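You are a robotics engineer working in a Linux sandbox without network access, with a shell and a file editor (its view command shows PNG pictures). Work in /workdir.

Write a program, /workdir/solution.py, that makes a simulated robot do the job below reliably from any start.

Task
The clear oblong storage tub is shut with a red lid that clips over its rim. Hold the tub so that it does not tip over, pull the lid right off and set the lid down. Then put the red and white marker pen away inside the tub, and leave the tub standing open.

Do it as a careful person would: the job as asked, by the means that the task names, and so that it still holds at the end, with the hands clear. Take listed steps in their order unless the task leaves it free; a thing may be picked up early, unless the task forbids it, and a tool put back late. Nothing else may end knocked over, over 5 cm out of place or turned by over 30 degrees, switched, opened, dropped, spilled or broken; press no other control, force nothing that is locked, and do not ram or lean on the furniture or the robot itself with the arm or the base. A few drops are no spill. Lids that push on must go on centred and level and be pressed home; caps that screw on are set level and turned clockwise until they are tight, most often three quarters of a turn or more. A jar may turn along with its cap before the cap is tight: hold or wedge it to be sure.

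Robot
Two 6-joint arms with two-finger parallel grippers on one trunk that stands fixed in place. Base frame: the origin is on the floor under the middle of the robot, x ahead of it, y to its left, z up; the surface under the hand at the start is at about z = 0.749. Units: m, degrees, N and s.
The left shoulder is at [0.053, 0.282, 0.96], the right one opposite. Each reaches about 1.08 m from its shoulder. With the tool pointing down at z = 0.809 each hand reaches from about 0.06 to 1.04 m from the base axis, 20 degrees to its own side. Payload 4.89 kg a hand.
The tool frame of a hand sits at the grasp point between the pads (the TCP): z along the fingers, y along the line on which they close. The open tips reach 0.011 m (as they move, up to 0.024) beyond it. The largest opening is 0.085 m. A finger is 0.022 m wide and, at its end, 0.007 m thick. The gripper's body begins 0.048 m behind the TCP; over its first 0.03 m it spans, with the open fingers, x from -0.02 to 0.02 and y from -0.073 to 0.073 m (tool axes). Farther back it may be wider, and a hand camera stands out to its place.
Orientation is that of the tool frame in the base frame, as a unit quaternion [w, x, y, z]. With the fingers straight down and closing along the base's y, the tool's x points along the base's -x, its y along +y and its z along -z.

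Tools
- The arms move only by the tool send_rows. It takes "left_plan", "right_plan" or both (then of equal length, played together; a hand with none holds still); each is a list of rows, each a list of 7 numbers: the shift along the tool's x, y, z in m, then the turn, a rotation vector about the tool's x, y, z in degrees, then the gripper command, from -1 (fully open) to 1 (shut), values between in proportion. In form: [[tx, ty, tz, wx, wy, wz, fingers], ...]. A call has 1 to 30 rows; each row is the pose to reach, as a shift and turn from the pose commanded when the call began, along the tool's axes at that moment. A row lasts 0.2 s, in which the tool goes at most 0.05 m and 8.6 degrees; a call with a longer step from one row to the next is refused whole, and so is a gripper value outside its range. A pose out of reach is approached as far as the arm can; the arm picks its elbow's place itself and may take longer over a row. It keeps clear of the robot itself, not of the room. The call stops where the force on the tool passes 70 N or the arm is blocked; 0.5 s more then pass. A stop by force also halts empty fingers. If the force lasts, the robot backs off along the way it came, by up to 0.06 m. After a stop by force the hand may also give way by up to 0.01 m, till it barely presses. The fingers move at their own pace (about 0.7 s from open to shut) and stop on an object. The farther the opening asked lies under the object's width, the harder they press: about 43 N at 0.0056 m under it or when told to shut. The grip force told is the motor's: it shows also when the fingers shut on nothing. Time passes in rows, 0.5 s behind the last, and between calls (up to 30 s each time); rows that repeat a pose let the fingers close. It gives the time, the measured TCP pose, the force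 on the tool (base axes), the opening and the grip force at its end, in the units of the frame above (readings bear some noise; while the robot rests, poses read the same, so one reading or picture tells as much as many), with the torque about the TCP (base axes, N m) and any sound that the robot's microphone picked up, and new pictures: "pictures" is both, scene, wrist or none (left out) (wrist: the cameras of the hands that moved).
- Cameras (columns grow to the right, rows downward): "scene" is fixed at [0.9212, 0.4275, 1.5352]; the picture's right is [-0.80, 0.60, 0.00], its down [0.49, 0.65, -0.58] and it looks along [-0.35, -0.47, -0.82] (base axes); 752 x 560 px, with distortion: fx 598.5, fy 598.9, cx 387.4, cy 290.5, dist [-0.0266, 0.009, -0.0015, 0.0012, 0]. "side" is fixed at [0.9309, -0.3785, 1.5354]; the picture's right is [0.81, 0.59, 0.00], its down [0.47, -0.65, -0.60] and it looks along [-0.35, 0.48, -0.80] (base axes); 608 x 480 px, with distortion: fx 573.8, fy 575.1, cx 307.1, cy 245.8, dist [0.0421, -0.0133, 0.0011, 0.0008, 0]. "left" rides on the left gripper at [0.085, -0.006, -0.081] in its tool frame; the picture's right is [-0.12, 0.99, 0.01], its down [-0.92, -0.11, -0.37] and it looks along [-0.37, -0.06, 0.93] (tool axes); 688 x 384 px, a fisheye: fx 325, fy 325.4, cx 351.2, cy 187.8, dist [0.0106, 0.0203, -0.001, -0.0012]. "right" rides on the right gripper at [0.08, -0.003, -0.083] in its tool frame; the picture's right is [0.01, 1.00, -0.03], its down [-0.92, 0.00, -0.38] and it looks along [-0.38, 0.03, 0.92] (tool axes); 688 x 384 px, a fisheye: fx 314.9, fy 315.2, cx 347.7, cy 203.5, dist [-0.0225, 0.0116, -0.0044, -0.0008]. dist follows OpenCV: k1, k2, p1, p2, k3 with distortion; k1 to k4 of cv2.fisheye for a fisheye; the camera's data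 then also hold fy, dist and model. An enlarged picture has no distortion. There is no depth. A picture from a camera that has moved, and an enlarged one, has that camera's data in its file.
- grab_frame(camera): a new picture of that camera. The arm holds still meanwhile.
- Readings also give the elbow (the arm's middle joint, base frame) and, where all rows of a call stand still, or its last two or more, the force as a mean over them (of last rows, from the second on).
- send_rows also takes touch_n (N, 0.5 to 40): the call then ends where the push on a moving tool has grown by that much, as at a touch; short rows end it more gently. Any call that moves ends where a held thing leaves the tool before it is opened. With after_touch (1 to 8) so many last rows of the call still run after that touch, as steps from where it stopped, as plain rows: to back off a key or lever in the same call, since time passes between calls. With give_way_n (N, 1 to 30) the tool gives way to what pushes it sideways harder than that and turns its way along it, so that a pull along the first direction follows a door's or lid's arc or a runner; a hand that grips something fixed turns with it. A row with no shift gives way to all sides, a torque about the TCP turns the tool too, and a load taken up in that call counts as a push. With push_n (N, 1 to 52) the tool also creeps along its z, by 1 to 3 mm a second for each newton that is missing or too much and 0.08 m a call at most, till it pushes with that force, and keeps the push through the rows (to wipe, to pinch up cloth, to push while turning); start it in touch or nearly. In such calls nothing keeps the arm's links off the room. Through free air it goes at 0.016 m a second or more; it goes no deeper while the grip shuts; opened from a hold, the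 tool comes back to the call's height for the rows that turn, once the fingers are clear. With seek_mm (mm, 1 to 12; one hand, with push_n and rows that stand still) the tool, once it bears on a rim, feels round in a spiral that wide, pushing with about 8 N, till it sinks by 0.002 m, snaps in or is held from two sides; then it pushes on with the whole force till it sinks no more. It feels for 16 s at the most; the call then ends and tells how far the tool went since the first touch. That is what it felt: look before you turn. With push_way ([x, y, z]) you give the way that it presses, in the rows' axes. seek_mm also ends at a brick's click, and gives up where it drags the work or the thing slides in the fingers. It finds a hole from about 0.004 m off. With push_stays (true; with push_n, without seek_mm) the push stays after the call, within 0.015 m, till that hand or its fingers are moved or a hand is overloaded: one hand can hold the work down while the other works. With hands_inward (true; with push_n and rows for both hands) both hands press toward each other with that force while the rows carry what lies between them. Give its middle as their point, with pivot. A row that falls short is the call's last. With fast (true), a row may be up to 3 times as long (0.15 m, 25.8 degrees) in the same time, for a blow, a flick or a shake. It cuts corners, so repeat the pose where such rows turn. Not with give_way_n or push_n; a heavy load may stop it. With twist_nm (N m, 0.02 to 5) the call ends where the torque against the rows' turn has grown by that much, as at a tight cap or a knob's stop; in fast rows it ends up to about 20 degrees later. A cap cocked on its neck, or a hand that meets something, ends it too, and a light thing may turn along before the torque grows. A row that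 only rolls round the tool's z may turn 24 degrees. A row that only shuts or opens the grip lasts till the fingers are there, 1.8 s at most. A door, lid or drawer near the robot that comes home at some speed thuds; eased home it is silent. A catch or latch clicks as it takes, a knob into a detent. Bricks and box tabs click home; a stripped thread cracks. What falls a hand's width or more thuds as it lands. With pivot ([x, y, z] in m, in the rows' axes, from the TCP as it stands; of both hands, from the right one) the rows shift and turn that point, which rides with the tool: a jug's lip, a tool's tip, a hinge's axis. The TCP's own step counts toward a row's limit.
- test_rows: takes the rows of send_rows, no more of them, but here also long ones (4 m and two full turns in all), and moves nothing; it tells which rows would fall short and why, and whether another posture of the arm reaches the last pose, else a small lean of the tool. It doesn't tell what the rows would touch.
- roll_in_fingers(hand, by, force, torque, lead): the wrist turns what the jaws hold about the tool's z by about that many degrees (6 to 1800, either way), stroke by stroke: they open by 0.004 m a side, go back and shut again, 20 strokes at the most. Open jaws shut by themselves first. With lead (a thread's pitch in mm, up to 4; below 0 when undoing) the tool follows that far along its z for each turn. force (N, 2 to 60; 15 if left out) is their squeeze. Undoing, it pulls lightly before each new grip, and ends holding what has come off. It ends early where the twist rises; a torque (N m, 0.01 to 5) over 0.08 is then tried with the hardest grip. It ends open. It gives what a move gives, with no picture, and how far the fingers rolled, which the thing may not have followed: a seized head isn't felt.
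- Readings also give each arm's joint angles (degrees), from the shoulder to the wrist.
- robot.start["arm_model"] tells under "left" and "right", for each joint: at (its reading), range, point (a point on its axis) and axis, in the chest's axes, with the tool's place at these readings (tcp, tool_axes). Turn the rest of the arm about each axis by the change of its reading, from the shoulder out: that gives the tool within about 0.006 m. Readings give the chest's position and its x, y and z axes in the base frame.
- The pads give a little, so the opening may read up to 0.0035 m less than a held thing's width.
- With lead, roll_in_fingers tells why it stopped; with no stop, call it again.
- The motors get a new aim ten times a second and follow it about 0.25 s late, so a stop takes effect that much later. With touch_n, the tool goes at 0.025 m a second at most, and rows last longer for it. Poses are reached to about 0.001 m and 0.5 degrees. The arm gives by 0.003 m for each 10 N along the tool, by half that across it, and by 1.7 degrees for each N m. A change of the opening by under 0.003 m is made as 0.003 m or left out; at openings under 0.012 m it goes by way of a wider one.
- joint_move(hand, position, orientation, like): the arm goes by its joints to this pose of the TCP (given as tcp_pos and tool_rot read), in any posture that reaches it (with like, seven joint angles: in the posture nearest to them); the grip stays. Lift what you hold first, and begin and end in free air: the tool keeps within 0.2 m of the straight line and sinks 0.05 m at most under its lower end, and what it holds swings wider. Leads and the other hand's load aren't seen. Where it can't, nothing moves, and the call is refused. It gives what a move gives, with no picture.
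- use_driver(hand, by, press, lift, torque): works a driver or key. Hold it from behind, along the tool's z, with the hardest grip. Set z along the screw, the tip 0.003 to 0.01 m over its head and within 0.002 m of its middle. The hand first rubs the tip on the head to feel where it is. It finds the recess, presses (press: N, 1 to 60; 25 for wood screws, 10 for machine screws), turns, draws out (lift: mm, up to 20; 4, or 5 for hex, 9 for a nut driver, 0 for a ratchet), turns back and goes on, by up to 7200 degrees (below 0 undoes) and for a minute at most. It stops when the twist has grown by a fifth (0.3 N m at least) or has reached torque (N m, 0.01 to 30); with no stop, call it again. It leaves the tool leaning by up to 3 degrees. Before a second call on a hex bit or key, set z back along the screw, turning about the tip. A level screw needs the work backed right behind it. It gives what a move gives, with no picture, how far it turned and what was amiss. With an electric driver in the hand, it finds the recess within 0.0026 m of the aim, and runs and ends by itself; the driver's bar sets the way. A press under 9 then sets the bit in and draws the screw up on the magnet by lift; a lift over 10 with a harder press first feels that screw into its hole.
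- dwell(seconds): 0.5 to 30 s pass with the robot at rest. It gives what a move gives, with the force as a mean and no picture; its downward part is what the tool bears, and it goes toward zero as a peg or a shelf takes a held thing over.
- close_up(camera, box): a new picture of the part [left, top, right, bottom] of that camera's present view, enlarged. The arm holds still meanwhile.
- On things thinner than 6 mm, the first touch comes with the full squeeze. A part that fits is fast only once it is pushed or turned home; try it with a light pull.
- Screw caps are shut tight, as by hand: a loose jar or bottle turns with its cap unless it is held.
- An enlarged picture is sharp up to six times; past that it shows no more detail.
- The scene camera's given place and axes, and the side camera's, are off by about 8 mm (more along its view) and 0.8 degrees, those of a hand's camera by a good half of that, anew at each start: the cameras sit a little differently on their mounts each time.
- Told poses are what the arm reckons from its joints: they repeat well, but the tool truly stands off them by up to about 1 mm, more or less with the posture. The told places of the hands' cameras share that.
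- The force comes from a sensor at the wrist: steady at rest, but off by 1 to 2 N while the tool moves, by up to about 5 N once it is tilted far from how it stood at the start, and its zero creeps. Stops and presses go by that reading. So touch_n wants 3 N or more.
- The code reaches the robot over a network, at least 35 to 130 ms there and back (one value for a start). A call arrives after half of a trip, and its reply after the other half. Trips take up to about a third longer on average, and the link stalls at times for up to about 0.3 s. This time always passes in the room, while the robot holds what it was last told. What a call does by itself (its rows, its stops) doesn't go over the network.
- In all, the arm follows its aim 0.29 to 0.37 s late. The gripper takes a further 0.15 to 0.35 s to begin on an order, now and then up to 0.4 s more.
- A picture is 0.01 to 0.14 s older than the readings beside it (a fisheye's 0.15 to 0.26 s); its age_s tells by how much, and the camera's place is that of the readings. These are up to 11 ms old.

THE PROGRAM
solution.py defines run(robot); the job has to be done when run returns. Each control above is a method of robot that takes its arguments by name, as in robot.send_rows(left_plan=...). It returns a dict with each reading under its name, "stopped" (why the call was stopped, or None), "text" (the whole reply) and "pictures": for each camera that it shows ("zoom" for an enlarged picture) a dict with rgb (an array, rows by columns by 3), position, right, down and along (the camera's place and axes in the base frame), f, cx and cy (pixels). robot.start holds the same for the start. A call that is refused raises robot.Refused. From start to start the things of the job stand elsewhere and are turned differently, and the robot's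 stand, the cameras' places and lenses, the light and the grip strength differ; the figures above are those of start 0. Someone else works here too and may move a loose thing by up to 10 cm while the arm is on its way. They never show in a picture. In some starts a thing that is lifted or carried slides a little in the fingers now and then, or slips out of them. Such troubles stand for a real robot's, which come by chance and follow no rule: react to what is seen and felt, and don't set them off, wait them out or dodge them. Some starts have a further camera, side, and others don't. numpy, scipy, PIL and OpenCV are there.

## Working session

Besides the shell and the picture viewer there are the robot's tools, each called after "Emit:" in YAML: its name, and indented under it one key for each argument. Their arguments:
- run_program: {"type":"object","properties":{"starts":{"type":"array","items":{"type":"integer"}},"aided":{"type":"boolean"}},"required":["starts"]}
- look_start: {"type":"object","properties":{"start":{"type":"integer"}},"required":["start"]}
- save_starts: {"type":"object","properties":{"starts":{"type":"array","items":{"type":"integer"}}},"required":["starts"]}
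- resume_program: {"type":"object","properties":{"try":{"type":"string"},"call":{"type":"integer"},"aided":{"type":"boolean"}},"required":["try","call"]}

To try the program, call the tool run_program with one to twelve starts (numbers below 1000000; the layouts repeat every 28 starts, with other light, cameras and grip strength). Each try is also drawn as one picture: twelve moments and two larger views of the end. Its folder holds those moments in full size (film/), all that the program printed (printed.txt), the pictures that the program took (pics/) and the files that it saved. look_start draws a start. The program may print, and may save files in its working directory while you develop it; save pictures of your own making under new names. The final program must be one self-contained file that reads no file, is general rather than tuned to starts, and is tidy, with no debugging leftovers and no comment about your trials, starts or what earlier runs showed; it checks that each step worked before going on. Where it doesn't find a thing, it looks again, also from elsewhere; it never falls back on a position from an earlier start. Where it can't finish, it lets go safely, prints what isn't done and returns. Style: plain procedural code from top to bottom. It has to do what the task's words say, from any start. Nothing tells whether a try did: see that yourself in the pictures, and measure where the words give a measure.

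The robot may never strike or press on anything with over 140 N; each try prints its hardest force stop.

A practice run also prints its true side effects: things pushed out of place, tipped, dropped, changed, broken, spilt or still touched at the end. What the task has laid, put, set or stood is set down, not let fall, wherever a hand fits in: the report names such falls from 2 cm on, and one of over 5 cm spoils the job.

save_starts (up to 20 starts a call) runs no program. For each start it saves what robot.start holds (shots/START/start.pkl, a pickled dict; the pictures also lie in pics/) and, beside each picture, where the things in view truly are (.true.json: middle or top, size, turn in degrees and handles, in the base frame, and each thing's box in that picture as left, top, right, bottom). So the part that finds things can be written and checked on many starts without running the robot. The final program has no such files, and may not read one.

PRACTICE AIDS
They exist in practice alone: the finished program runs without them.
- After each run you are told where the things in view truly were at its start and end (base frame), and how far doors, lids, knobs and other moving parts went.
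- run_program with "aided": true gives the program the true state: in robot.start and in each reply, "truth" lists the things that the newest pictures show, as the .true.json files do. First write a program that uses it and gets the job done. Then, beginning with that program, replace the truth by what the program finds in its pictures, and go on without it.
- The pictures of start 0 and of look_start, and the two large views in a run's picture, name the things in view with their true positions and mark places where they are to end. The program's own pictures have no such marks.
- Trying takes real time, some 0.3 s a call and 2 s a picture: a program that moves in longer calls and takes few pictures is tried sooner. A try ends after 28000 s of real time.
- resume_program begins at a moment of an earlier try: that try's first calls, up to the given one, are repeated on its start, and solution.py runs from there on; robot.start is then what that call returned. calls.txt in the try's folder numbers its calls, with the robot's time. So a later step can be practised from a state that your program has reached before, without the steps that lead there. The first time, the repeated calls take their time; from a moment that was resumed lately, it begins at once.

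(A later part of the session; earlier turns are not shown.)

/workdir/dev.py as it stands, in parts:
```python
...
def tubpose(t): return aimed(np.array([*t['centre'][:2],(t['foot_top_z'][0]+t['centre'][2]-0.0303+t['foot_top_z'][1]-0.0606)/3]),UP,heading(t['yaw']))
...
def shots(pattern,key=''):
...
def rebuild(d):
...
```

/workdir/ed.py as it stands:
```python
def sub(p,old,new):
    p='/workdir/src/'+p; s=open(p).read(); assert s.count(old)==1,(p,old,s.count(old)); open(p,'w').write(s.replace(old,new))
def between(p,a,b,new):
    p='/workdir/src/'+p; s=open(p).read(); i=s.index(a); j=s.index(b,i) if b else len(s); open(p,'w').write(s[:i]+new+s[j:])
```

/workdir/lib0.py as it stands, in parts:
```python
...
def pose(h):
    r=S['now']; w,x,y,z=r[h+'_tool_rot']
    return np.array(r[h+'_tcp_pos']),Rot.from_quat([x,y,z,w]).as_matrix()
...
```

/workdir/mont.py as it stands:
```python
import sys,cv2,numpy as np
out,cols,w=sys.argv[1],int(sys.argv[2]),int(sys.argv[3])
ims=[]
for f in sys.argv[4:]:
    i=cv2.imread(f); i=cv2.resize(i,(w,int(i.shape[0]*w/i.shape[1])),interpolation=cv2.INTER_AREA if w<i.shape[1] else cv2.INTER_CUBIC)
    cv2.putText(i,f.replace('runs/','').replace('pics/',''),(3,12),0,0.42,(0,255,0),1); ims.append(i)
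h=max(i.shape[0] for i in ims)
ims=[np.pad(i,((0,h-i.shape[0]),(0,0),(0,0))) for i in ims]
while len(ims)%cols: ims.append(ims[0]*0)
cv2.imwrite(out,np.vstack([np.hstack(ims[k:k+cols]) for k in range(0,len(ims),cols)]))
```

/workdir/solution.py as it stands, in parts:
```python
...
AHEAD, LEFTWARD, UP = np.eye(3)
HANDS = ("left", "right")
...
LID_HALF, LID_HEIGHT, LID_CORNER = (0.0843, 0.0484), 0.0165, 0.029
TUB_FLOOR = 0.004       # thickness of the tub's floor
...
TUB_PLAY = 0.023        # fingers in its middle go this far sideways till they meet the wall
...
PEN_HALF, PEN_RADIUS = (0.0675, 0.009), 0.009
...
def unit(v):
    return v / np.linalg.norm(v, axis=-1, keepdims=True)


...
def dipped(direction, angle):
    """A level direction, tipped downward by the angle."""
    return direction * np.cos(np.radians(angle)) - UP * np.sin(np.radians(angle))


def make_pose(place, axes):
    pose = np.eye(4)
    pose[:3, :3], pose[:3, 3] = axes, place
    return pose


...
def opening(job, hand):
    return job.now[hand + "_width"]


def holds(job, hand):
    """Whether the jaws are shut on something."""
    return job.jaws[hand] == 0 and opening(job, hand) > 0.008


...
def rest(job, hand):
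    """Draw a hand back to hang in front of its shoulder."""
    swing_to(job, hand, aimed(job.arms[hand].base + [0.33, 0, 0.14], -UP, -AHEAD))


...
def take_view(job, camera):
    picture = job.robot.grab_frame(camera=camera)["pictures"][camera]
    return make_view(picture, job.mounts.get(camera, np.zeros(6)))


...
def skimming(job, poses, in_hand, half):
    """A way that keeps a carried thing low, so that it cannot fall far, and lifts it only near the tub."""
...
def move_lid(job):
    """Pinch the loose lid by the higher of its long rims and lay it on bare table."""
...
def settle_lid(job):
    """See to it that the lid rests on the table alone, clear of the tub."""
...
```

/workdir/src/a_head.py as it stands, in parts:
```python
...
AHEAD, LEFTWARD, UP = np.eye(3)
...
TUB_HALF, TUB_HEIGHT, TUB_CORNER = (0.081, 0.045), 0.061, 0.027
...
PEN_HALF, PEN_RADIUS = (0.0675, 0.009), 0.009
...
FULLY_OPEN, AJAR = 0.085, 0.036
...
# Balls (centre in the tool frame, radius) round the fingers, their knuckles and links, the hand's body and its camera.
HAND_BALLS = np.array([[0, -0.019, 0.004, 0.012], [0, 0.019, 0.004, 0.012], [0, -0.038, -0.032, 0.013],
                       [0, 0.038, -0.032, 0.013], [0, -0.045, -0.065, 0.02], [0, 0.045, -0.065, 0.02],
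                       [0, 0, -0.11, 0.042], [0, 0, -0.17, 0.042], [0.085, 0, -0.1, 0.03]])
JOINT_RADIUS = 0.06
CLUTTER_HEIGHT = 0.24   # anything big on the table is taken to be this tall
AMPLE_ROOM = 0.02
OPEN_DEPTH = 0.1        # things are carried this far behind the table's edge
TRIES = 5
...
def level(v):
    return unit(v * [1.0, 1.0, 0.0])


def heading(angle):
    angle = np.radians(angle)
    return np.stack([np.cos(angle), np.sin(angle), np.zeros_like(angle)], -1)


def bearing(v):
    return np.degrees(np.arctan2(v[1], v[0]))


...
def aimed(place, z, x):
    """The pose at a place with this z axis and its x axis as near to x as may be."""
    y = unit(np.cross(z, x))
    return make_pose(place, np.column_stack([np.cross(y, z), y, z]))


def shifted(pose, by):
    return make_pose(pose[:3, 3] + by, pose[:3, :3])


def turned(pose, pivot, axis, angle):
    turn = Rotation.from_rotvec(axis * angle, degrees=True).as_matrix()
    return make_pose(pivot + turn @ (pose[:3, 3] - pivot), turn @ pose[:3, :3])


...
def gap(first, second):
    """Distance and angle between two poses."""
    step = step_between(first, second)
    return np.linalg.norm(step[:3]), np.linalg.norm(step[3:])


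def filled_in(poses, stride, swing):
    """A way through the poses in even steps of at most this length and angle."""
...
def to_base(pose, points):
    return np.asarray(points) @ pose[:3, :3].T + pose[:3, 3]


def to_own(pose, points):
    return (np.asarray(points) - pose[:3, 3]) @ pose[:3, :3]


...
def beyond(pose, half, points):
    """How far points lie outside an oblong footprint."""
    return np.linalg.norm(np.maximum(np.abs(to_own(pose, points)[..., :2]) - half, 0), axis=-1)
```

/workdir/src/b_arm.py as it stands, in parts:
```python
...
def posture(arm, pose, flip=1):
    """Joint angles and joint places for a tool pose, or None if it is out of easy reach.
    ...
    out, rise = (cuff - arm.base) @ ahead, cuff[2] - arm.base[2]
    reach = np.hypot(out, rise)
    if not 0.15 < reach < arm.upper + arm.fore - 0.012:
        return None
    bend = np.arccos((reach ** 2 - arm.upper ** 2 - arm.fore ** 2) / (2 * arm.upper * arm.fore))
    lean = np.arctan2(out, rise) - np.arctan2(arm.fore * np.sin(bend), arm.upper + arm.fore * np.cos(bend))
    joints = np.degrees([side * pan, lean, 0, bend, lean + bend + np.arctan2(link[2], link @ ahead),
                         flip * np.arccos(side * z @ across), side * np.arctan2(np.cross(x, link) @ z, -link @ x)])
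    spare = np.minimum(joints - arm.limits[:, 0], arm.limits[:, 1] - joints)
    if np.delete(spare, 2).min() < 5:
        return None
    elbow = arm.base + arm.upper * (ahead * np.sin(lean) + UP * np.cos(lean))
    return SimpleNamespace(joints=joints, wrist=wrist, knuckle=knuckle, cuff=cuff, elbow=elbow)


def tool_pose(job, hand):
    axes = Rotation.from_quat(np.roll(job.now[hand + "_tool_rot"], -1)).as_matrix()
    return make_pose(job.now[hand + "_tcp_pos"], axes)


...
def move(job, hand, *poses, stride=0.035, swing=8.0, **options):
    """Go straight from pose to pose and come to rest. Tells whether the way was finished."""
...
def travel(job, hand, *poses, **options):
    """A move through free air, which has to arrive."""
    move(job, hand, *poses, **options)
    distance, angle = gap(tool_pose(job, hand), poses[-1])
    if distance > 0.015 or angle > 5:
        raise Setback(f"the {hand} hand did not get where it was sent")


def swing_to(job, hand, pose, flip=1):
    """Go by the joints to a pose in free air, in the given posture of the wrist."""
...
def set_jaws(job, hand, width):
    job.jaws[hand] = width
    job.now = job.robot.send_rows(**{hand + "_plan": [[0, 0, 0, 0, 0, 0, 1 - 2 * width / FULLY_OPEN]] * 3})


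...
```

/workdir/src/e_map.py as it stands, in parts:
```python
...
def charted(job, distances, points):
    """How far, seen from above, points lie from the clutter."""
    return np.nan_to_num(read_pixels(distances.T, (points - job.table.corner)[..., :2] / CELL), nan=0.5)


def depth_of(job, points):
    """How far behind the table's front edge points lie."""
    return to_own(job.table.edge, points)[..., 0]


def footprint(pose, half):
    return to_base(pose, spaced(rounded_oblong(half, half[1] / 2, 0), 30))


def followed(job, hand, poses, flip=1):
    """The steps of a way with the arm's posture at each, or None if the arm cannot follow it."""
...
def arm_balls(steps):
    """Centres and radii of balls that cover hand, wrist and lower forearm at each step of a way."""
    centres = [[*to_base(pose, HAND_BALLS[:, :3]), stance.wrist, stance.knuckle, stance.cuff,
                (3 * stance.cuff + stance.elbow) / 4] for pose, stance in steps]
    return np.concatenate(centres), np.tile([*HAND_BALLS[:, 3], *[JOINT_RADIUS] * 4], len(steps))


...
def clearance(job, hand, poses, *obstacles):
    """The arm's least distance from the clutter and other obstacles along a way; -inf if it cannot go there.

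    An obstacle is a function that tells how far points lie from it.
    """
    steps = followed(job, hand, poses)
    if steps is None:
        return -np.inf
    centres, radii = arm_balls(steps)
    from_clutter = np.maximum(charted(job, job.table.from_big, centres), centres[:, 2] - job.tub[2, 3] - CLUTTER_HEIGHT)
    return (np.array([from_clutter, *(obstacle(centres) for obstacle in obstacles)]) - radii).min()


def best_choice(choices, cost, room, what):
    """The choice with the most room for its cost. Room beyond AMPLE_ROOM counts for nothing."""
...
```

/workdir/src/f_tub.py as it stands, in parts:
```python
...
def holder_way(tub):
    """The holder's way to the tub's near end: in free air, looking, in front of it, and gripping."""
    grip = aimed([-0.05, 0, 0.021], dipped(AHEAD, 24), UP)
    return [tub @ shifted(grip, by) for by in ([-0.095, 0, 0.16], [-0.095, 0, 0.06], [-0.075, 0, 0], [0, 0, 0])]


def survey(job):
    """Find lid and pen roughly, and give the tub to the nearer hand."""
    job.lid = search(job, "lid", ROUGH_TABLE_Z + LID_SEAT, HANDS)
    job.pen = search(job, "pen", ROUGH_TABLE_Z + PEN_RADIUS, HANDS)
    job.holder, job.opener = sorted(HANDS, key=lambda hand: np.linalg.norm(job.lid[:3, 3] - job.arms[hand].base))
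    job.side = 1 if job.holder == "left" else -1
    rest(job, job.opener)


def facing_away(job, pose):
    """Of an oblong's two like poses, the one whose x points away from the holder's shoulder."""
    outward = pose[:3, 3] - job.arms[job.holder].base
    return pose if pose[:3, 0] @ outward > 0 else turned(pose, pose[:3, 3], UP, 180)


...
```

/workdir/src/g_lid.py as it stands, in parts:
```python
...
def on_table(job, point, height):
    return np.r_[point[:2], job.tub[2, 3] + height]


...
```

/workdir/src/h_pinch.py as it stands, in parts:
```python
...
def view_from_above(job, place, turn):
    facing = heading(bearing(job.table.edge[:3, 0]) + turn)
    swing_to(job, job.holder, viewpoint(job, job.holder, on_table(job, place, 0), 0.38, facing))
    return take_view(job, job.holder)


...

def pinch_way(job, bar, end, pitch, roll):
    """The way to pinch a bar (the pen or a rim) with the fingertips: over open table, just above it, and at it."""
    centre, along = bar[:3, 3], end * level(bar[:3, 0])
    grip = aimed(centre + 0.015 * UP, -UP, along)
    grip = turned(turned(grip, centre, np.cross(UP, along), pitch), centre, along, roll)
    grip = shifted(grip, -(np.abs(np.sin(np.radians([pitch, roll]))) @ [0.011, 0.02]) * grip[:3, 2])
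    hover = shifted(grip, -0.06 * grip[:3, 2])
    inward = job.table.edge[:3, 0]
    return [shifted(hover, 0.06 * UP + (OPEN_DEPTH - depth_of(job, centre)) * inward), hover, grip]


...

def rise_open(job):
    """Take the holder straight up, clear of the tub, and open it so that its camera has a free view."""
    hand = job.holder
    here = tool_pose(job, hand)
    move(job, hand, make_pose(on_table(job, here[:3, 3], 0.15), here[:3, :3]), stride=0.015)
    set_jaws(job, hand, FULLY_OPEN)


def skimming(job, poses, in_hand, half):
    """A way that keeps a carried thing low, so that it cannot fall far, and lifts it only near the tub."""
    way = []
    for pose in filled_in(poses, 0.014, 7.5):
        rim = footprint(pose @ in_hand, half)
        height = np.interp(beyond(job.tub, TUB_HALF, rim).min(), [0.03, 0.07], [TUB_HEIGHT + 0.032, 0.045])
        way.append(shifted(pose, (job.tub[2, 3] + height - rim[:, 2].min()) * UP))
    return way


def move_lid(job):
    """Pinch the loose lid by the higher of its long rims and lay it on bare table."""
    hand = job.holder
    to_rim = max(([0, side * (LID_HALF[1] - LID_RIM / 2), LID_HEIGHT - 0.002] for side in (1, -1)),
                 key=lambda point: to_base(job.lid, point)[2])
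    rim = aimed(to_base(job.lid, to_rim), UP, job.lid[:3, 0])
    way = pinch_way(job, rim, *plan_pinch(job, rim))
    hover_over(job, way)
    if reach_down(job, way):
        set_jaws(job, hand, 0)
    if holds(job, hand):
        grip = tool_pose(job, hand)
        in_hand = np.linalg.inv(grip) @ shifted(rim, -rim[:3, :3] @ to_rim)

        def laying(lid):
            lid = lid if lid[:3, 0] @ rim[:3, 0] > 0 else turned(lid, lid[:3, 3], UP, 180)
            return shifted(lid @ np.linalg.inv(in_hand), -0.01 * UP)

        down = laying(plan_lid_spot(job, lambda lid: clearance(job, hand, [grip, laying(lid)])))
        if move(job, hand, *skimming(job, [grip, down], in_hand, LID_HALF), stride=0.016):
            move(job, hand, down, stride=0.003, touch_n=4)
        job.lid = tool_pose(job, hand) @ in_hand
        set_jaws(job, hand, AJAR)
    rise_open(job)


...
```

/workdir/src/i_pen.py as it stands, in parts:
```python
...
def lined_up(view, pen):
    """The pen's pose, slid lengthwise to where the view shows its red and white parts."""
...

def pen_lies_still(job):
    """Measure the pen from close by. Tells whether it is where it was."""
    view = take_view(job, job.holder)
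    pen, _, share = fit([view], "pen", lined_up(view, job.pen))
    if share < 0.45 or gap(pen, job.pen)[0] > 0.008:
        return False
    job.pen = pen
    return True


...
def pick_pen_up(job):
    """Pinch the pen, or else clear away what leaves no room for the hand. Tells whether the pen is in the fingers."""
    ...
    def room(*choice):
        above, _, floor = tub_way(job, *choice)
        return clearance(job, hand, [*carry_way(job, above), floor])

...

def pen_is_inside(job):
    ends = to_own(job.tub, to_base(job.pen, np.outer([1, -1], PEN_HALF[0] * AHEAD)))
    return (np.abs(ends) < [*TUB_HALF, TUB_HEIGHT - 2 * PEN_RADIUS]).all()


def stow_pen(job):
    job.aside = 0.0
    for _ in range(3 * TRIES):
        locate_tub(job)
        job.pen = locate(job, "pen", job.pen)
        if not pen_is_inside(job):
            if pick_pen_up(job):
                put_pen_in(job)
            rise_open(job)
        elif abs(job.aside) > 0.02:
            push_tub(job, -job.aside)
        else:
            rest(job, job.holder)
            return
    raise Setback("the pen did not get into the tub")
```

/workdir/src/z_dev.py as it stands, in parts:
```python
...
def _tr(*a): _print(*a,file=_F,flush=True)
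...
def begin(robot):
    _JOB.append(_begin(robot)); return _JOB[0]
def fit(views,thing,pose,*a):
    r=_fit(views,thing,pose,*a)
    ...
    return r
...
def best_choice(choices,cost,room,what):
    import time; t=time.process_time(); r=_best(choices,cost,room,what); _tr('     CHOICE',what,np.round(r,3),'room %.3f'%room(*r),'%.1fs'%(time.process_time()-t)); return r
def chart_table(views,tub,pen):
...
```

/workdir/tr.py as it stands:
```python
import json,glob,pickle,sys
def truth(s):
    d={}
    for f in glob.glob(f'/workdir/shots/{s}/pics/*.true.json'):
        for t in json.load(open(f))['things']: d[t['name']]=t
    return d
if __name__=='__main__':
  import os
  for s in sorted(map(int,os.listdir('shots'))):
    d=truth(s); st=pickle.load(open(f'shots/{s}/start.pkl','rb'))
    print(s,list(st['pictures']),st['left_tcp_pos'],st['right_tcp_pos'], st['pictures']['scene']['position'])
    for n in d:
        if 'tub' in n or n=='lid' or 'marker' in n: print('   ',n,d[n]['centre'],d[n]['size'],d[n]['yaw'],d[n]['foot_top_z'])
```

```bash
cd /workdir; nproc; cat > t3.py <<'E'
import dev
from dev import *
from multiprocessing import Pool
dev.HAND_BALLS=np.vstack([HAND_BALLS,[0,-0.05,-0.088,0.018],[0,0.05,-0.088,0.018]])
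def pway(job,bar,end,pitch,roll,shift): return pinch_way(job,shifted(bar,shift*bar[:3,0]),end,pitch,roll)
def clr(job,poses,flare):
    steps=followed(job,'left',poses)
    if steps is None: return -np.inf
    c,r=arm_balls(steps); h=c[:,2]-job.tub[2,3]
    return (np.maximum(charted(job,job.table.from_big,c)-flare*h,h-CLUTTER_HEIGHT)-r).min()
V={'now':(0,range(-20,21,5),(0,-5,5,-10,10),[0],lambda e,p,r,s:0.0005*abs(p)+0.0008*abs(r)),
 'mid':(0.1,range(-20,21,10),(0,-8,8,-15,15),[0,-0.025,0.025],lambda e,p,r,s:0.0001*abs(p)+0.0002*abs(r)+0.1*abs(s)),
 'wide':(0.1,range(-50,21,10),(0,-8,8,-15,15),[0,-0.025,0.025,-0.05,0.05],lambda e,p,r,s:0.0001*abs(p)+0.0002*abs(r)+0.06*abs(s))}
def work(d):
    job=rebuild(d); rng=np.random.default_rng(1); T={k:v for s in list(shots(d))[:14] for k,v in s.T.items()}
    boxes={k:partial(from_block,aimed(np.array(t['centre']),UP,heading(t['yaw'])),np.array(t['size'][:2])/2,t['size'][2]/2) for k,t in T.items() if k in('small spray bottle','gift box')}
    out=[]
    while len(out)<40:
        pen=turned(shifted(job.pen,heading(rng.uniform(0,360))*rng.uniform(0.05,0.1)),job.pen[:3,3],UP,rng.uniform(-20,20))
        fp=footprint(pen,PEN_HALF)
        if charted(job,job.table.from_any,fp).min()<0.005 or depth_of(job,fp).min()<0.02: continue
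        row=[]
        for name,(flare,P,R,S,cost) in V.items():
            try: ch=best_choice(product((1,-1),P,R,S),cost,lambda *c:clr(job,pway(job,pen,*c),flare),'x')
            except Setback: row.append((None,-1,1,1)); continue
            w=pway(job,pen,*ch); c,r=arm_balls(followed(job,'left',w))
            row.append((ch,clr(job,w,flare),*[(boxes[k](c)-r).min() if k in boxes else 1 for k in('small spray bottle','gift box')]))
        out.append(row)
    return d,out
if __name__=='__main__':
    ds='017_start28 016_start1 017_start30 020_start31 016_start4 015_start5 017_start6 017_start7 017_start8 016_start9 020_start10 017_start11 017_start12 017_start13'.split()
    with Pool() as p: res=p.map(work,ds)
    pickle.dump(res,open('res3.pkl','wb'))
    for d,out in res:
        print(d,[(sum(r[i][1]<0 for r in out),sum(r[i][2]<0 for r in out),sum(r[i][3]<0 for r in out),sum(r[i][0] is not None and (r[i][0][3]!=0 or abs(r[i][0][1])>20) for r in out)) for i in range(3)])
E
time python3 t3.py
```

```text
2
017_start28 [(np.int64(4), np.int64(4), np.int64(0), 0), (np.int64(4), np.int64(4), np.int64(0), 7), (np.int64(4), np.int64(4), np.int64(0), 13)]
016_start1 [(np.int64(0), np.int64(0), np.int64(0), 0), (np.int64(0), np.int64(0), np.int64(0), 0), (np.int64(0), np.int64(0), np.int64(0), 0)]
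017_start30 [(np.int64(2), np.int64(1), np.int64(2), 0), (np.int64(0), np.int64(0), np.int64(0), 5), (np.int64(0), np.int64(0), np.int64(0), 8)]
020_start31 [(np.int64(0), np.int64(0), np.int64(0), 0), (np.int64(0), np.int64(0), np.int64(0), 0), (np.int64(0), np.int64(0), np.int64(0), 0)]
016_start4 [(np.int64(0), np.int64(0), np.int64(0), 0), (np.int64(0), np.int64(0), np.int64(0), 5), (np.int64(0), np.int64(0), np.int64(0), 9)]
015_start5 [(np.int64(0), np.int64(0), np.int64(0), 0), (np.int64(0), np.int64(0), np.int64(0), 0), (np.int64(0), np.int64(0), np.int64(0), 0)]
017_start6 [(np.int64(0), np.int64(0), np.int64(0), 0), (np.int64(0), np.int64(0), np.int64(0), 0), (np.int64(0), np.int64(0), np.int64(0), 0)]
017_start7 [(np.int64(0), np.int64(0), np.int64(0), 0), (np.int64(0), np.int64(0), np.int64(0), 0), (np.int64(0), np.int64(0), np.int64(0), 0)]
017_start8 [(np.int64(0), np.int64(0), np.int64(0), 0), (np.int64(0), np.int64(0), np.int64(0), 0), (np.int64(0), np.int64(0), np.int64(0), 0)]
016_start9 [(np.int64(0), np.int64(0), np.int64(0), 0), (np.int64(0), np.int64(0), np.int64(0), 1), (np.int64(0), np.int64(0), np.int64(0), 1)]
020_start10 [(np.int64(0), np.int64(0), np.int64(0), 0), (np.int64(0), np.int64(0), np.int64(0), 7), (np.int64(0), np.int64(0), np.int64(0), 12)]
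017_start11 [(np.int64(0), np.int64(0), np.int64(0), 0), (np.int64(0), np.int64(0), np.int64(0), 0), (np.int64(0), np.int64(0), np.int64(0), 0)]
017_start12 [(np.int64(0), np.int64(0), np.int64(0), 0), (np.int64(0), np.int64(0), np.int64(0), 0), (np.int64(0), np.int64(0), np.int64(0), 0)]
017_start13 [(np.int64(2), np.int64(6), np.int64(0), 0), (np.int64(0), np.int64(5), np.int64(0), 6), (np.int64(0), np.int64(1), np.int64(0), 8)]
real	0m31.813s
user	0m55.154s
sys	0m0.781s
```

```bash
cd /workdir; python3 - <<'E'
import pickle,numpy as np
for d,out in pickle.load(open('res3.pkl','rb')):
    for r in out:
        if min(r[0][1:])<0.002: print(d,*[f"{x[0]} {x[1]*1000:.0f}/{x[2]*1000:.0f}/{x[3]*1000:.0f} |" for x in r])
E
python3 mont.py m0.png 2 700 runs/017_start28/chart.png runs/017_start13/chart.png
```

```text
017_start28 (1, -15, -10, 0) -20/-15/43 | (1, 0, -15, -0.025) -23/-18/22 | (1, 0, -15, -0.05) -21/-4/42 |
017_start28 (1, -10, -10, 0) -16/-20/38 | (1, 0, -15, -0.025) -16/-18/32 | (1, 10, -15, -0.05) -12/-13/29 |
017_start28 (-1, -5, 10, 0) -11/-20/50 | (-1, 0, 15, 0.025) -12/-7/36 | (-1, 10, 15, 0.05) -2/-5/24 |
017_start28 (-1, -5, 10, 0) -14/-20/47 | (-1, 0, 15, 0) -20/-20/58 | (-1, 10, 15, 0.05) -7/-6/22 |
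017_start30 (1, 0, 10, 0) -10/-0/-13 | (1, -20, 15, -0.025) 1/49/13 | (1, -50, 15, -0.05) 19/122/29 |
017_start30 (-1, 0, -10, 0) -6/30/-11 | (1, -20, 15, -0.025) 11/43/22 | (1, -50, 0, -0.05) 21/114/30 |
016_start4 (1, -20, -10, 0) 1/70/9 | (-1, 20, 15, -0.025) 14/65/30 | (1, -50, 0, -0.025) 21/13/32 |
016_start4 (1, 0, -10, 0) 8/163/1 | (1, -20, -15, -0.025) 25/120/35 | (-1, 20, 0, -0.05) 22/67/38 |
017_start13 (1, 20, -10, 0) 29/-2/34 | (1, 20, -15, 0) 27/-0/43 | (1, 0, -15, 0.025) 25/9/44 |
017_start13 (1, 20, -10, 0) 8/-20/62 | (1, 20, -15, 0.025) 23/-1/61 | (1, 10, -8, 0.05) 27/8/49 |
017_start13 (1, 20, -10, 0) 9/-17/68 | (1, 20, -8, 0.025) 20/-3/62 | (1, 20, 0, 0.05) 33/14/54 |
017_start13 (1, 20, -5, 0) 21/-8/66 | (1, 20, 0, 0.025) 32/8/58 | (1, 20, 0, 0.025) 32/8/58 |
017_start13 None -1000/1000/1000 | (1, 20, -15, 0.025) 3/-12/35 | (1, 20, -15, 0.05) 14/5/30 |
017_start13 (1, 20, -10, 0) 17/-12/37 | (1, 10, -15, 0.025) 27/6/45 | (1, 10, -15, 0.025) 27/6/45 |
017_start13 None -1000/1000/1000 | (1, 20, -15, 0.025) 5/-13/47 | (1, 20, -15, 0.05) 26/-3/45 |
017_start13 (1, 15, -5, 0) 26/-6/57 | (1, 20, -8, 0) 25/1/61 | (1, 20, 0, 0.025) 30/18/53 |
```

View /workdir/m0.png

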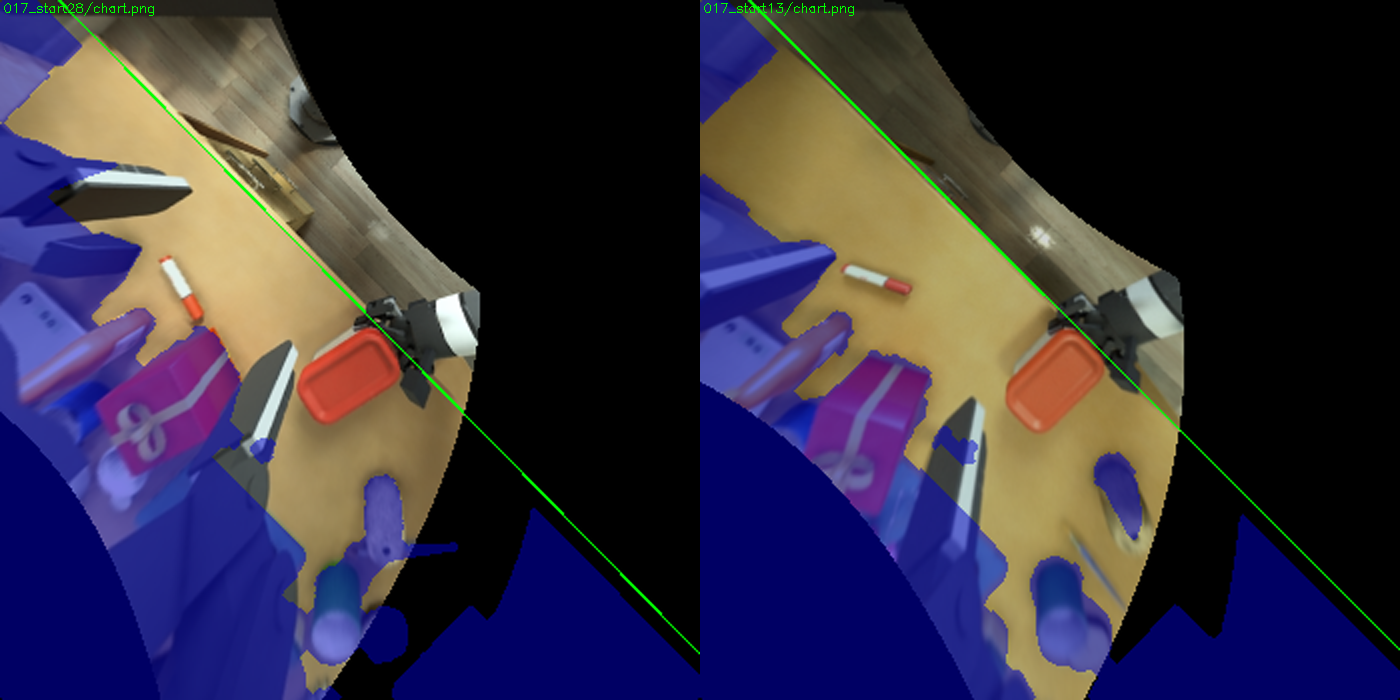

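```bash
cd /workdir; python3 - <<'E'
from dev import *
from tr import truth
for n in range(14):
    T=truth(n); st=pickle.load(open(f'shots/{n}/start.pkl','rb')); job=begin(SimpleNamespace(start=st)); job.holder='left'
    tub=facing_away(job,tubpose(T['trimmings tub'])); pen=np.array(T['marker pen']['centre'])
    d=lambda p,h:np.linalg.norm((p-job.arms[h].base)[:2])
    w=holder_way(tub)
    print(n,tub[:2,3],'yaw %.0f brg %.0f'%(bearing(tub[:3,0]),bearing(tub[:3,3]-job.arms['left'].base)),'tub L %.2f R %.2f pen L %.2f R %.2f'%(d(tub[:3,3],'left'),d(tub[:3,3],'right'),d(pen,'left'),d(pen,'right')),[bool(followed(job,'left',w,f)) for f in(-1,1)],[None if not posture(job.arms['left'],p,-1) else posture(job.arms['left'],p,-1).joints.round()[[3,4,5,6]] for p in (w[0],w[3])])
print(job.arms['left'])
st=pickle.load(open(f'shots/9/start.pkl','rb')); job=begin(SimpleNamespace(start=st)); arm=job.arms['left']
arm.limits=arm.limits*0+[-999,999]
for f in(-1,1):
  for p in filled_in(holder_way(aimed(np.array([0.5708,0.6026,0.7511]),UP,heading(-3.1))),0.04,15): print(f,posture(arm,p,f).joints.round())
E
grep "hold_tub" runs/019_start9/trace.txt | cut -c1-150; grep -n "joint_move" runs/019_start9/calls.txt | head -6 | cut -c1-400
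```

```text
0 [0.837 0.156] yaw -57 brg -19 tub L 0.82 R 0.97 pen L 0.88 R 0.70 [True, True] [array([ 72., -32., -28., -56.]), array([ 65., -12., -33., -42.])]
1 [0.865 0.086] yaw -35 brg -23 tub L 0.87 R 0.95 pen L 0.82 R 0.64 [True, True] [array([ 91.,   3., -57., -17.]), array([ 77.,  13., -62., -14.])]
2 [0.863 0.267] yaw -57 brg -11 tub L 0.82 R 1.06 pen L 0.79 R 0.87 [True, True] [array([ 59., -54., -25., -75.]), array([ 52., -30., -28., -57.])]
3 [0.817 0.216] yaw -47 brg -15 tub L 0.78 R 0.99 pen L 0.74 R 0.54 [True, True] [array([ 88., -19., -31., -47.]), array([ 81.,   2., -38., -35.])]
4 [0.873 0.081] yaw -50 brg -23 tub L 0.88 R 0.96 pen L 0.87 R 0.77 [True, True] [array([ 76., -13., -40., -33.]), array([ 63.,  -1., -45., -26.])]
5 [0.851 0.104] yaw -55 brg -22 tub L 0.85 R 0.95 pen L 0.78 R 0.66 [True, True] [array([ 74., -21., -33., -43.]), array([ 64.,  -6., -39., -34.])]
6 [0.81  0.124] yaw -59 brg -22 tub L 0.81 R 0.93 pen L 0.70 R 0.59 [True, True] [array([ 76., -30., -28., -56.]), array([ 69.,  -9., -34., -42.])]
7 [0.874 0.157] yaw -25 brg -18 tub L 0.86 R 1.00 pen L 0.85 R 0.82 [True, True] [array([ 96.,   7., -65., -12.]), array([ 82.,  17., -69., -10.])]
8 [0.849 0.117] yaw -48 brg -21 tub L 0.85 R 0.95 pen L 0.81 R 0.77 [True, True] [array([ 83., -12., -38., -34.]), array([ 73.,   3., -45., -27.])]
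9 [0.572 0.601] yaw -3 brg 19 tub L 0.54 R 1.14 pen L 0.53 R 0.90 [True, False] [array([135., -27., -24., -89.]), array([128.,  25., -32., -45.])]
10 [0.868 0.   ] yaw -50 brg -27 tub L 0.91 R 0.91 pen L 0.86 R 0.64 [True, True] [array([ 75.,  -9., -46., -25.]), array([ 60.,   0., -51., -21.])]
11 [0.828 0.121] yaw -60 brg -21 tub L 0.82 R 0.94 pen L 0.74 R 0.61 [True, True] [array([ 70., -34., -28., -57.]), array([ 63., -14., -33., -43.])]
12 [0.856 0.216] yaw -42 brg -14 tub L 0.82 R 1.02 pen L 0.74 R 0.63 [True, True] [array([ 86., -12., -37., -37.]), array([ 77.,   4., -43., -28.])]
13 [0.856 0.107] yaw -45 brg -21 tub L 0.86 R 0.95 pen L 0.92 R 0.68 [True, True] [array([ 85.,  -6., -43., -29.]), array([ 73.,   6., -49., -23.])]
namespace(base=array([0.0601, 0.4199, 0.9599]), offset=np.float64(-0.13399066535962637), upper=np.float64(0.4250238262641992), fore=np.float64(0.3919723658935978), link=np.float64(0.09998663401591437), tool=np.float64(0.2420658100066324), limits=array([[-170.,  170.],
       [ -95.,  112.],
       [   0.,    0.],
       [   2.,  164.],
       [ -66.,  273.],
       [-170.,  170.],
       [-175.,  175.]]))
-1 [-87.  15.   0. 134. 330. -24. -90.]
-1 [-87.  21.   0. 135. 336. -24. -90.]
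-1 [-87.  27.   0. 136. 343. -24. -90.]
-1 [-87.  33.   0. 135. 349. -24. -90.]
-1 [-84.  37.   0. 134.  -3. -24. -83.]
-1 [-82.  41.   0. 133.   5. -25. -77.]
-1 [-73.  37.   0. 131.  16. -28. -58.]
-1 [-65.  35.   0. 128.  23. -32. -45.]
1:1 2.2 s joint_move
3:3 6.6 s joint_moveTraceback (most recent call last):
  File "<stdin>", line 13, in <module>
AttributeError: 'NoneType' object has no attribute 'joints'
grep: runs/019_start9/trace.txt: No such file or directory
```

```bash
cd /workdir; cat ed.py; cp -r src src_bak1; python3 - <<'E'
from ed import *
sub('a_head.py','''HAND_BALLS = np.array([[0, -0.019, 0.004, 0.012], [0, 0.019, 0.004, 0.012], [0, -0.038, -0.032, 0.013],
                       [0, 0.038, -0.032, 0.013], [0, -0.045, -0.065, 0.02], [0, 0.045, -0.065, 0.02],
                       [0, 0, -0.11, 0.042], [0, 0, -0.17, 0.042], [0.085, 0, -0.1, 0.03]])
''','''FINGER_BALLS = np.array([[0, 0.019, 0.004, 0.012], [0, 0.038, -0.032, 0.013], [0, 0.043, -0.06, 0.017],
                         [0, 0.05, -0.088, 0.017]])
HAND_BALLS = np.vstack([FINGER_BALLS, FINGER_BALLS * [1, -1, 1, 1],
                        [0, 0, -0.11, 0.042], [0, 0, -0.17, 0.042], [0.085, 0, -0.1, 0.03]])
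''')
sub('a_head.py','''AMPLE_ROOM = 0.02
''','''OVERHANG = 0.1          # and to jut out over its foot by this share of the height
AMPLE_ROOM = 0.02
''')
sub('b_arm.py','''    spare = np.minimum(joints - arm.limits[:, 0], arm.limits[:, 1] - joints)
''','''    joints = arm.limits[:, 0] + (joints - arm.limits[:, 0]) % 360
    spare = np.minimum(joints - arm.limits[:, 0], arm.limits[:, 1] - joints)
''')
sub('e_map.py','''    from_clutter = np.maximum(charted(job, job.table.from_big, centres), centres[:, 2] - job.tub[2, 3] - CLUTTER_HEIGHT)
''','''    heights = centres[:, 2] - job.tub[2, 3]
    from_clutter = np.maximum(charted(job, job.table.from_big, centres) - OVERHANG * heights, heights - CLUTTER_HEIGHT)
''')
sub('f_tub.py','''    """Find lid and pen roughly, and give the tub to the nearer hand."""''','''    """Find lid and pen roughly, and give the tub to the arm that one of its ends points at."""''')
sub('f_tub.py','''key=lambda hand: np.linalg.norm(job.lid[:3, 3] - job.arms[hand].base))''','''key=lambda hand: abs(to_own(job.lid, job.arms[hand].base)[1]))''')
sub('h_pinch.py','on_table(job, place, 0), 0.38, facing)','on_table(job, place, 0), 0.42, facing)')
between('h_pinch.py','def pinch_way','def skimming','''def over_open_table(job, pose):
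    """A pose shifted square to the table's edge till it is over the open strip along that edge."""
    return shifted(pose, (OPEN_DEPTH - depth_of(job, pose[:3, 3])) * job.table.edge[:3, 0])


def pinch_way(job, bar, end, pitch, roll, shift):
    """The way to pinch a bar (the pen or a rim) with the fingertips: over open table, just above it, and at it.

    The camera points to one end. The hand leans along and across the bar, and grips it off its middle by the shift.
    """
    centre, along = to_base(bar, shift * AHEAD), end * level(bar[:3, 0])
    grip = aimed(centre + 0.015 * UP, -UP, along)
    grip = turned(turned(grip, centre, np.cross(UP, along), pitch), centre, along, roll)
    grip = shifted(grip, -(np.abs(np.sin(np.radians([pitch, roll]))) @ [0.011, 0.02]) * grip[:3, 2])
    hover = shifted(grip, 0.03 * grip[:3, 2] / grip[2, 2])
    return [over_open_table(job, shifted(hover, 0.09 * UP)), hover, grip]


def plain_pinches(job):
    """The holder's pinches, as hand, end, pitch, roll and shift, that also fit into the tub."""
    return list(product([job.holder], (1, -1), range(-20, 21, 5), range(-10, 11, 5), [0]))


def plan_pinch(job, bar, others=(), obstacles=()):
    """The pinch with most room and least lean: a plain one, unless one of the others leaves clearly more room."""
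    def cost(hand, end, pitch, roll, shift):
        lean = 0.00015 * abs(pitch) + 0.0003 * abs(roll) + 0.06 * abs(shift)
        return lean + 0.006 * ((hand, end, pitch, roll, shift) not in plain) + 0.002 * (hand != job.holder)

    plain = plain_pinches(job)
    return best_choice([*plain, *others], cost,
                       lambda hand, *pinch: clearance(job, hand, pinch_way(job, bar, *pinch), *obstacles),
                       "reach down to a loose thing")


def hover_over(job, hand, way):
    swing_to(job, hand, way[0])
    job.jaws[hand] = AJAR
    travel(job, hand, way[1], stride=0.015)


def reach_down(job, hand, way):
    """Feel the way down to a pinch. Tells whether the fingers got deep enough."""
    move(job, hand, *way[1:], stride=0.003, touch_n=4)
    return gap(tool_pose(job, hand), way[-1])[0] < 0.012


def rise_open(job, hand):
    """Take a hand up, out from under any overhang, and open it so that its camera has a free view."""
    here = tool_pose(job, hand)
    height = here[2, 3] - job.tub[2, 3]
    safe = TUB_HEIGHT + 0.04 if beyond(job.tub, TUB_HALF, here[:3, 3]) < 0.08 else 0.06
    move(job, hand, shifted(here, max(safe - height, 0) * UP),
         over_open_table(job, shifted(here, (0.15 - height) * UP)), stride=0.015)
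    set_jaws(job, hand, FULLY_OPEN)


''')
sub('h_pinch.py','''    hand = job.holder
    to_rim =''','''    to_rim =''')
sub('h_pinch.py','''    way = pinch_way(job, rim, *plan_pinch(job, rim))
    hover_over(job, way)
    if reach_down(job, way):''','''    hand, *pinch = plan_pinch(job, rim)
    way = pinch_way(job, rim, *pinch)
    hover_over(job, hand, way)
    if reach_down(job, hand, way):''')
sub('h_pinch.py','''    rise_open(job)
''','''    rise_open(job, hand)
''')
E
tail -5 src/h_pinch.py | head -0; grep -n "def skimming" src/h_pinch.py
```

```text
def sub(p,old,new):
    p='/workdir/src/'+p; s=open(p).read(); assert s.count(old)==1,(p,old,s.count(old)); open(p,'w').write(s.replace(old,new))
def between(p,a,b,new):
    p='/workdir/src/'+p; s=open(p).read(); i=s.index(a); j=s.index(b,i) if b else len(s); open(p,'w').write(s[:i]+new+s[j:])
93:def skimming(job, poses, in_hand, half):
```

```bash
cd /workdir; python3 - <<'E'
from ed import *
between('i_pen.py','def pen_lies_still','def pen_is_inside','''def pen_lies_still(job, hand):
    """Measure the pen from close by. Tells whether it is where it was."""
    view = take_view(job, hand)
    pen, _, share = fit([view], "pen", lined_up(view, job.pen), (0, 1, 5) if hand == job.holder else (0, 1, 2, 5))
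    pen[2, 3] = job.pen[2, 3]
    if share < 0.45 or gap(pen, job.pen)[0] > (0.008 if hand == job.holder else 0.02):
        return False
    job.pen = pen
    return True


def push_tub(job, aside):
    """Push the open tub sideways by this much, with both fingers against the inside of its wall."""
    bar = job.tub @ aimed(0.033 * UP, UP, LEFTWARD)
    hand, *pinch = plan_pinch(job, bar)
    way = pinch_way(job, bar, *pinch)
    swing_to(job, hand, way[0])
    job.jaws[hand] = 0.055
    if reach_down(job, hand, way):
        across = np.sign(aside) * job.tub[:3, 1]
        move(job, hand, shifted(way[-1], (abs(aside) + TUB_PLAY) * across), stride=0.004, touch_n=6)
        pushed = max((tool_pose(job, hand)[:3, 3] - way[-1][:3, 3]) @ across - TUB_PLAY, 0)
        move(job, hand, shifted(way[-1], pushed * across), stride=0.008)
        job.tub = shifted(job.tub, pushed * across)
        job.aside += np.sign(aside) * pushed
    rise_open(job, hand)


def pinch_pen(job, hand, *pinch):
    """Tells whether the pen is in the fingers."""
    hover_over(job, hand, pinch_way(job, job.pen, *pinch))
    if (pen_lies_still(job, hand) and reach_down(job, hand, pinch_way(job, job.pen, *pinch))
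            and pen_lies_still(job, hand)):
        set_jaws(job, hand, 0)
        job.in_hand = np.linalg.inv(tool_pose(job, hand)) @ job.pen
    return holds(job, hand)


def carry_way(job, hand, goal):
    """The pen's way to over a goal. It is turned early, to lie like the tub, so that it cannot roll off the table."""
    here = tool_pose(job, hand)
    out = over_open_table(job, here)
    return skimming(job, [here, out, make_pose(out[:3, 3], goal[:3, :3]), goal], job.in_hand, PEN_HALF)


def let_pen_go(job, hand, floor):
    """Lower the pen till it or the hand touches, and ease the fingers off it."""
    move(job, hand, floor, stride=0.0018, touch_n=3)
    job.jaws[hand] = opening(job, hand) + 0.007
    move(job, hand, shifted(tool_pose(job, hand), 0.002 * UP), stride=0.0006)


def bring_pen_nearer(job, hand, *obstacles):
    """Lay the pinched pen on open table near the tub, where the holder can take it by its middle."""
    edge, grip = job.table.edge, tool_pose(job, hand)

    def laying(aside, turn):
        place = to_base(edge, [OPEN_DEPTH, to_own(edge, job.tub[:3, 3])[1] - job.side * aside, PEN_RADIUS])
        return turned(shifted(grip, place - job.pen[:3, 3]), place, UP, turn)

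    def cost(aside, turn):
        along_edge = abs(heading(bearing(job.pen[:3, 0]) + turn) @ edge[:3, 1])
        return 0.05 * aside + 0.00003 * abs(turn) + 0.006 * along_edge

    def room(*choice):
        down = laying(*choice)
        rim = footprint(down @ job.in_hand, PEN_HALF)
        least = min(charted(job, job.table.from_any, rim).min(), *(obstacle(rim).min() for obstacle in obstacles))
        way = [*carry_way(job, hand, down), down]
        return min(least - 0.04, clearance(job, hand, way) + lacking, clearance(job, hand, way[-2:], *obstacles))

    lacking = max(AMPLE_ROOM - clearance(job, hand, [grip]), 0)
    down = laying(*best_choice(product(np.arange(0.12, 0.45, 0.03), range(-90, 91, 30)), cost, room, "fetch the pen"))
    if move(job, hand, *carry_way(job, hand, down), stride=0.016):
        let_pen_go(job, hand, down)


def tub_way(job, end, lean):
    """The poses that hold the pen along the tub: over its middle, inside its rim and on its floor."""
    along = job.in_hand[:3, 0] * np.sign(job.in_hand[0, 0])
    in_tool = aimed(job.in_hand[:3, 3], unit(np.cross(along, LEFTWARD)), along)
    floor = job.tub @ aimed((TUB_FLOOR + PEN_RADIUS) * UP, dipped(AHEAD, 90 - lean), end * AHEAD)
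    return [shifted(floor @ np.linalg.inv(in_tool), height * UP) for height in (0.08, 0.04, 0)]


def take_aim(job):
    """Measure the pen in the fingers, and the tub below it."""
    view, tool = take_view(job, job.holder), tool_pose(job, job.holder)
    job.in_hand = np.linalg.inv(tool) @ lined_up(view, tool @ job.in_hand)
    tub, _, share = fit([view], "tub", job.tub)
    if share > 0.4:
        job.tub = tub
    return share > 0.4


def put_pen_in(job):
    """Carry the pen to the tub and lay it inside. If that will not do, it goes back on the table."""
    hand, taken_from = job.holder, tool_pose(job, job.holder)

    def room(*choice):
        above, _, floor = tub_way(job, *choice)
        return clearance(job, hand, [*carry_way(job, hand, above), floor])

    choice = best_choice(product((1, -1), range(0, 21, 4)),
                         lambda end, lean: 0.00005 * gap(taken_from, tub_way(job, end, lean)[0])[1] + 0.001 * lean,
                         room, "bring the pen to the tub")
    way = carry_way(job, hand, tub_way(job, *choice)[0])
    if move(job, hand, *way, stride=0.016) and holds(job, hand) and take_aim(job):
        above, inside, floor = tub_way(job, *choice)
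        if move(job, hand, above, inside, stride=0.003, touch_n=3):
            let_pen_go(job, hand, floor)
    if holds(job, hand) and move(job, hand, *way[::-1], stride=0.016):
        let_pen_go(job, hand, taken_from)


def advance_pen(job):
    """Do the next thing that the pen needs: clear away what crowds it, fetch it, or put it into the tub."""
    on_bare_table = job.pen[2, 3] - job.tub[2, 3] < PEN_RADIUS + 0.006
    awkward = []
    if on_bare_table:
        job.pen = aimed(on_table(job, job.pen[:3, 3], PEN_RADIUS), UP, job.pen[:3, 0])
        awkward = product(HANDS, (1, -1), range(-50, 21, 10), (0, -8, 8, -15, 15), (0, -0.025, 0.025, -0.05, 0.05))
    tub, lid = partial(from_block, job.tub, TUB_HALF, TUB_HEIGHT), partial(from_block, job.lid, LID_HALF, LID_HEIGHT)
    hand, *pinch = choice = plan_pinch(job, job.pen, awkward, (tub, lid))
    way = pinch_way(job, job.pen, *pinch)
    tight = min(clearance(job, hand, way), 0.002) if on_bare_table else -np.inf
    if clearance(job, hand, way, tub) < tight:
        push_tub(job, -0.07 * np.sign(to_own(job.tub, job.pen[:3, 3])[1]))
        return
    if clearance(job, hand, way, lid) < tight:
        move_lid(job)
        settle_lid(job)
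        return
    if hand != job.holder:
        rest(job, job.holder)
    if pinch_pen(job, *choice):
        if choice in plain_pinches(job):
            put_pen_in(job)
        else:
            bring_pen_nearer(job, hand, tub, lid)
        job.pen = tool_pose(job, hand) @ job.in_hand
    rise_open(job, hand)
    if hand != job.holder:
        rest(job, hand)


''')
sub('i_pen.py','''            if pick_pen_up(job):
                put_pen_in(job)
            rise_open(job)
''','''            advance_pen(job)
''')
sub('z_dev.py','''np.round(r,3)''','''[x if isinstance(x,str) else round(float(x),3) for x in r]''')
E
cp src/zz_plan.py hook_tub.py
cat > src/zz_plan.py <<'E'
_G=[]
def _PLAN(g): _G.append(g); return []
_pp=plan_pinch
def plan_pinch(job,bar,others=(),obstacles=()):
    others=list(others)
    if _G and others:
        g=_G.pop(); _tr('would be',_pp(job,bar,others,obstacles))
        for i in g.permutation(len(others)):
            c=others[i]
            if (abs(c[4])>0.04) and clearance(job,c[0],pinch_way(job,bar,*c[1:]),*obstacles)>0.015: _tr('DEV PINCH',c); return c
    return _pp(job,bar,others,obstacles)
E
cat src/*.py > solution.py; python3 -c "import dev"
```

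```text
(no output)
```

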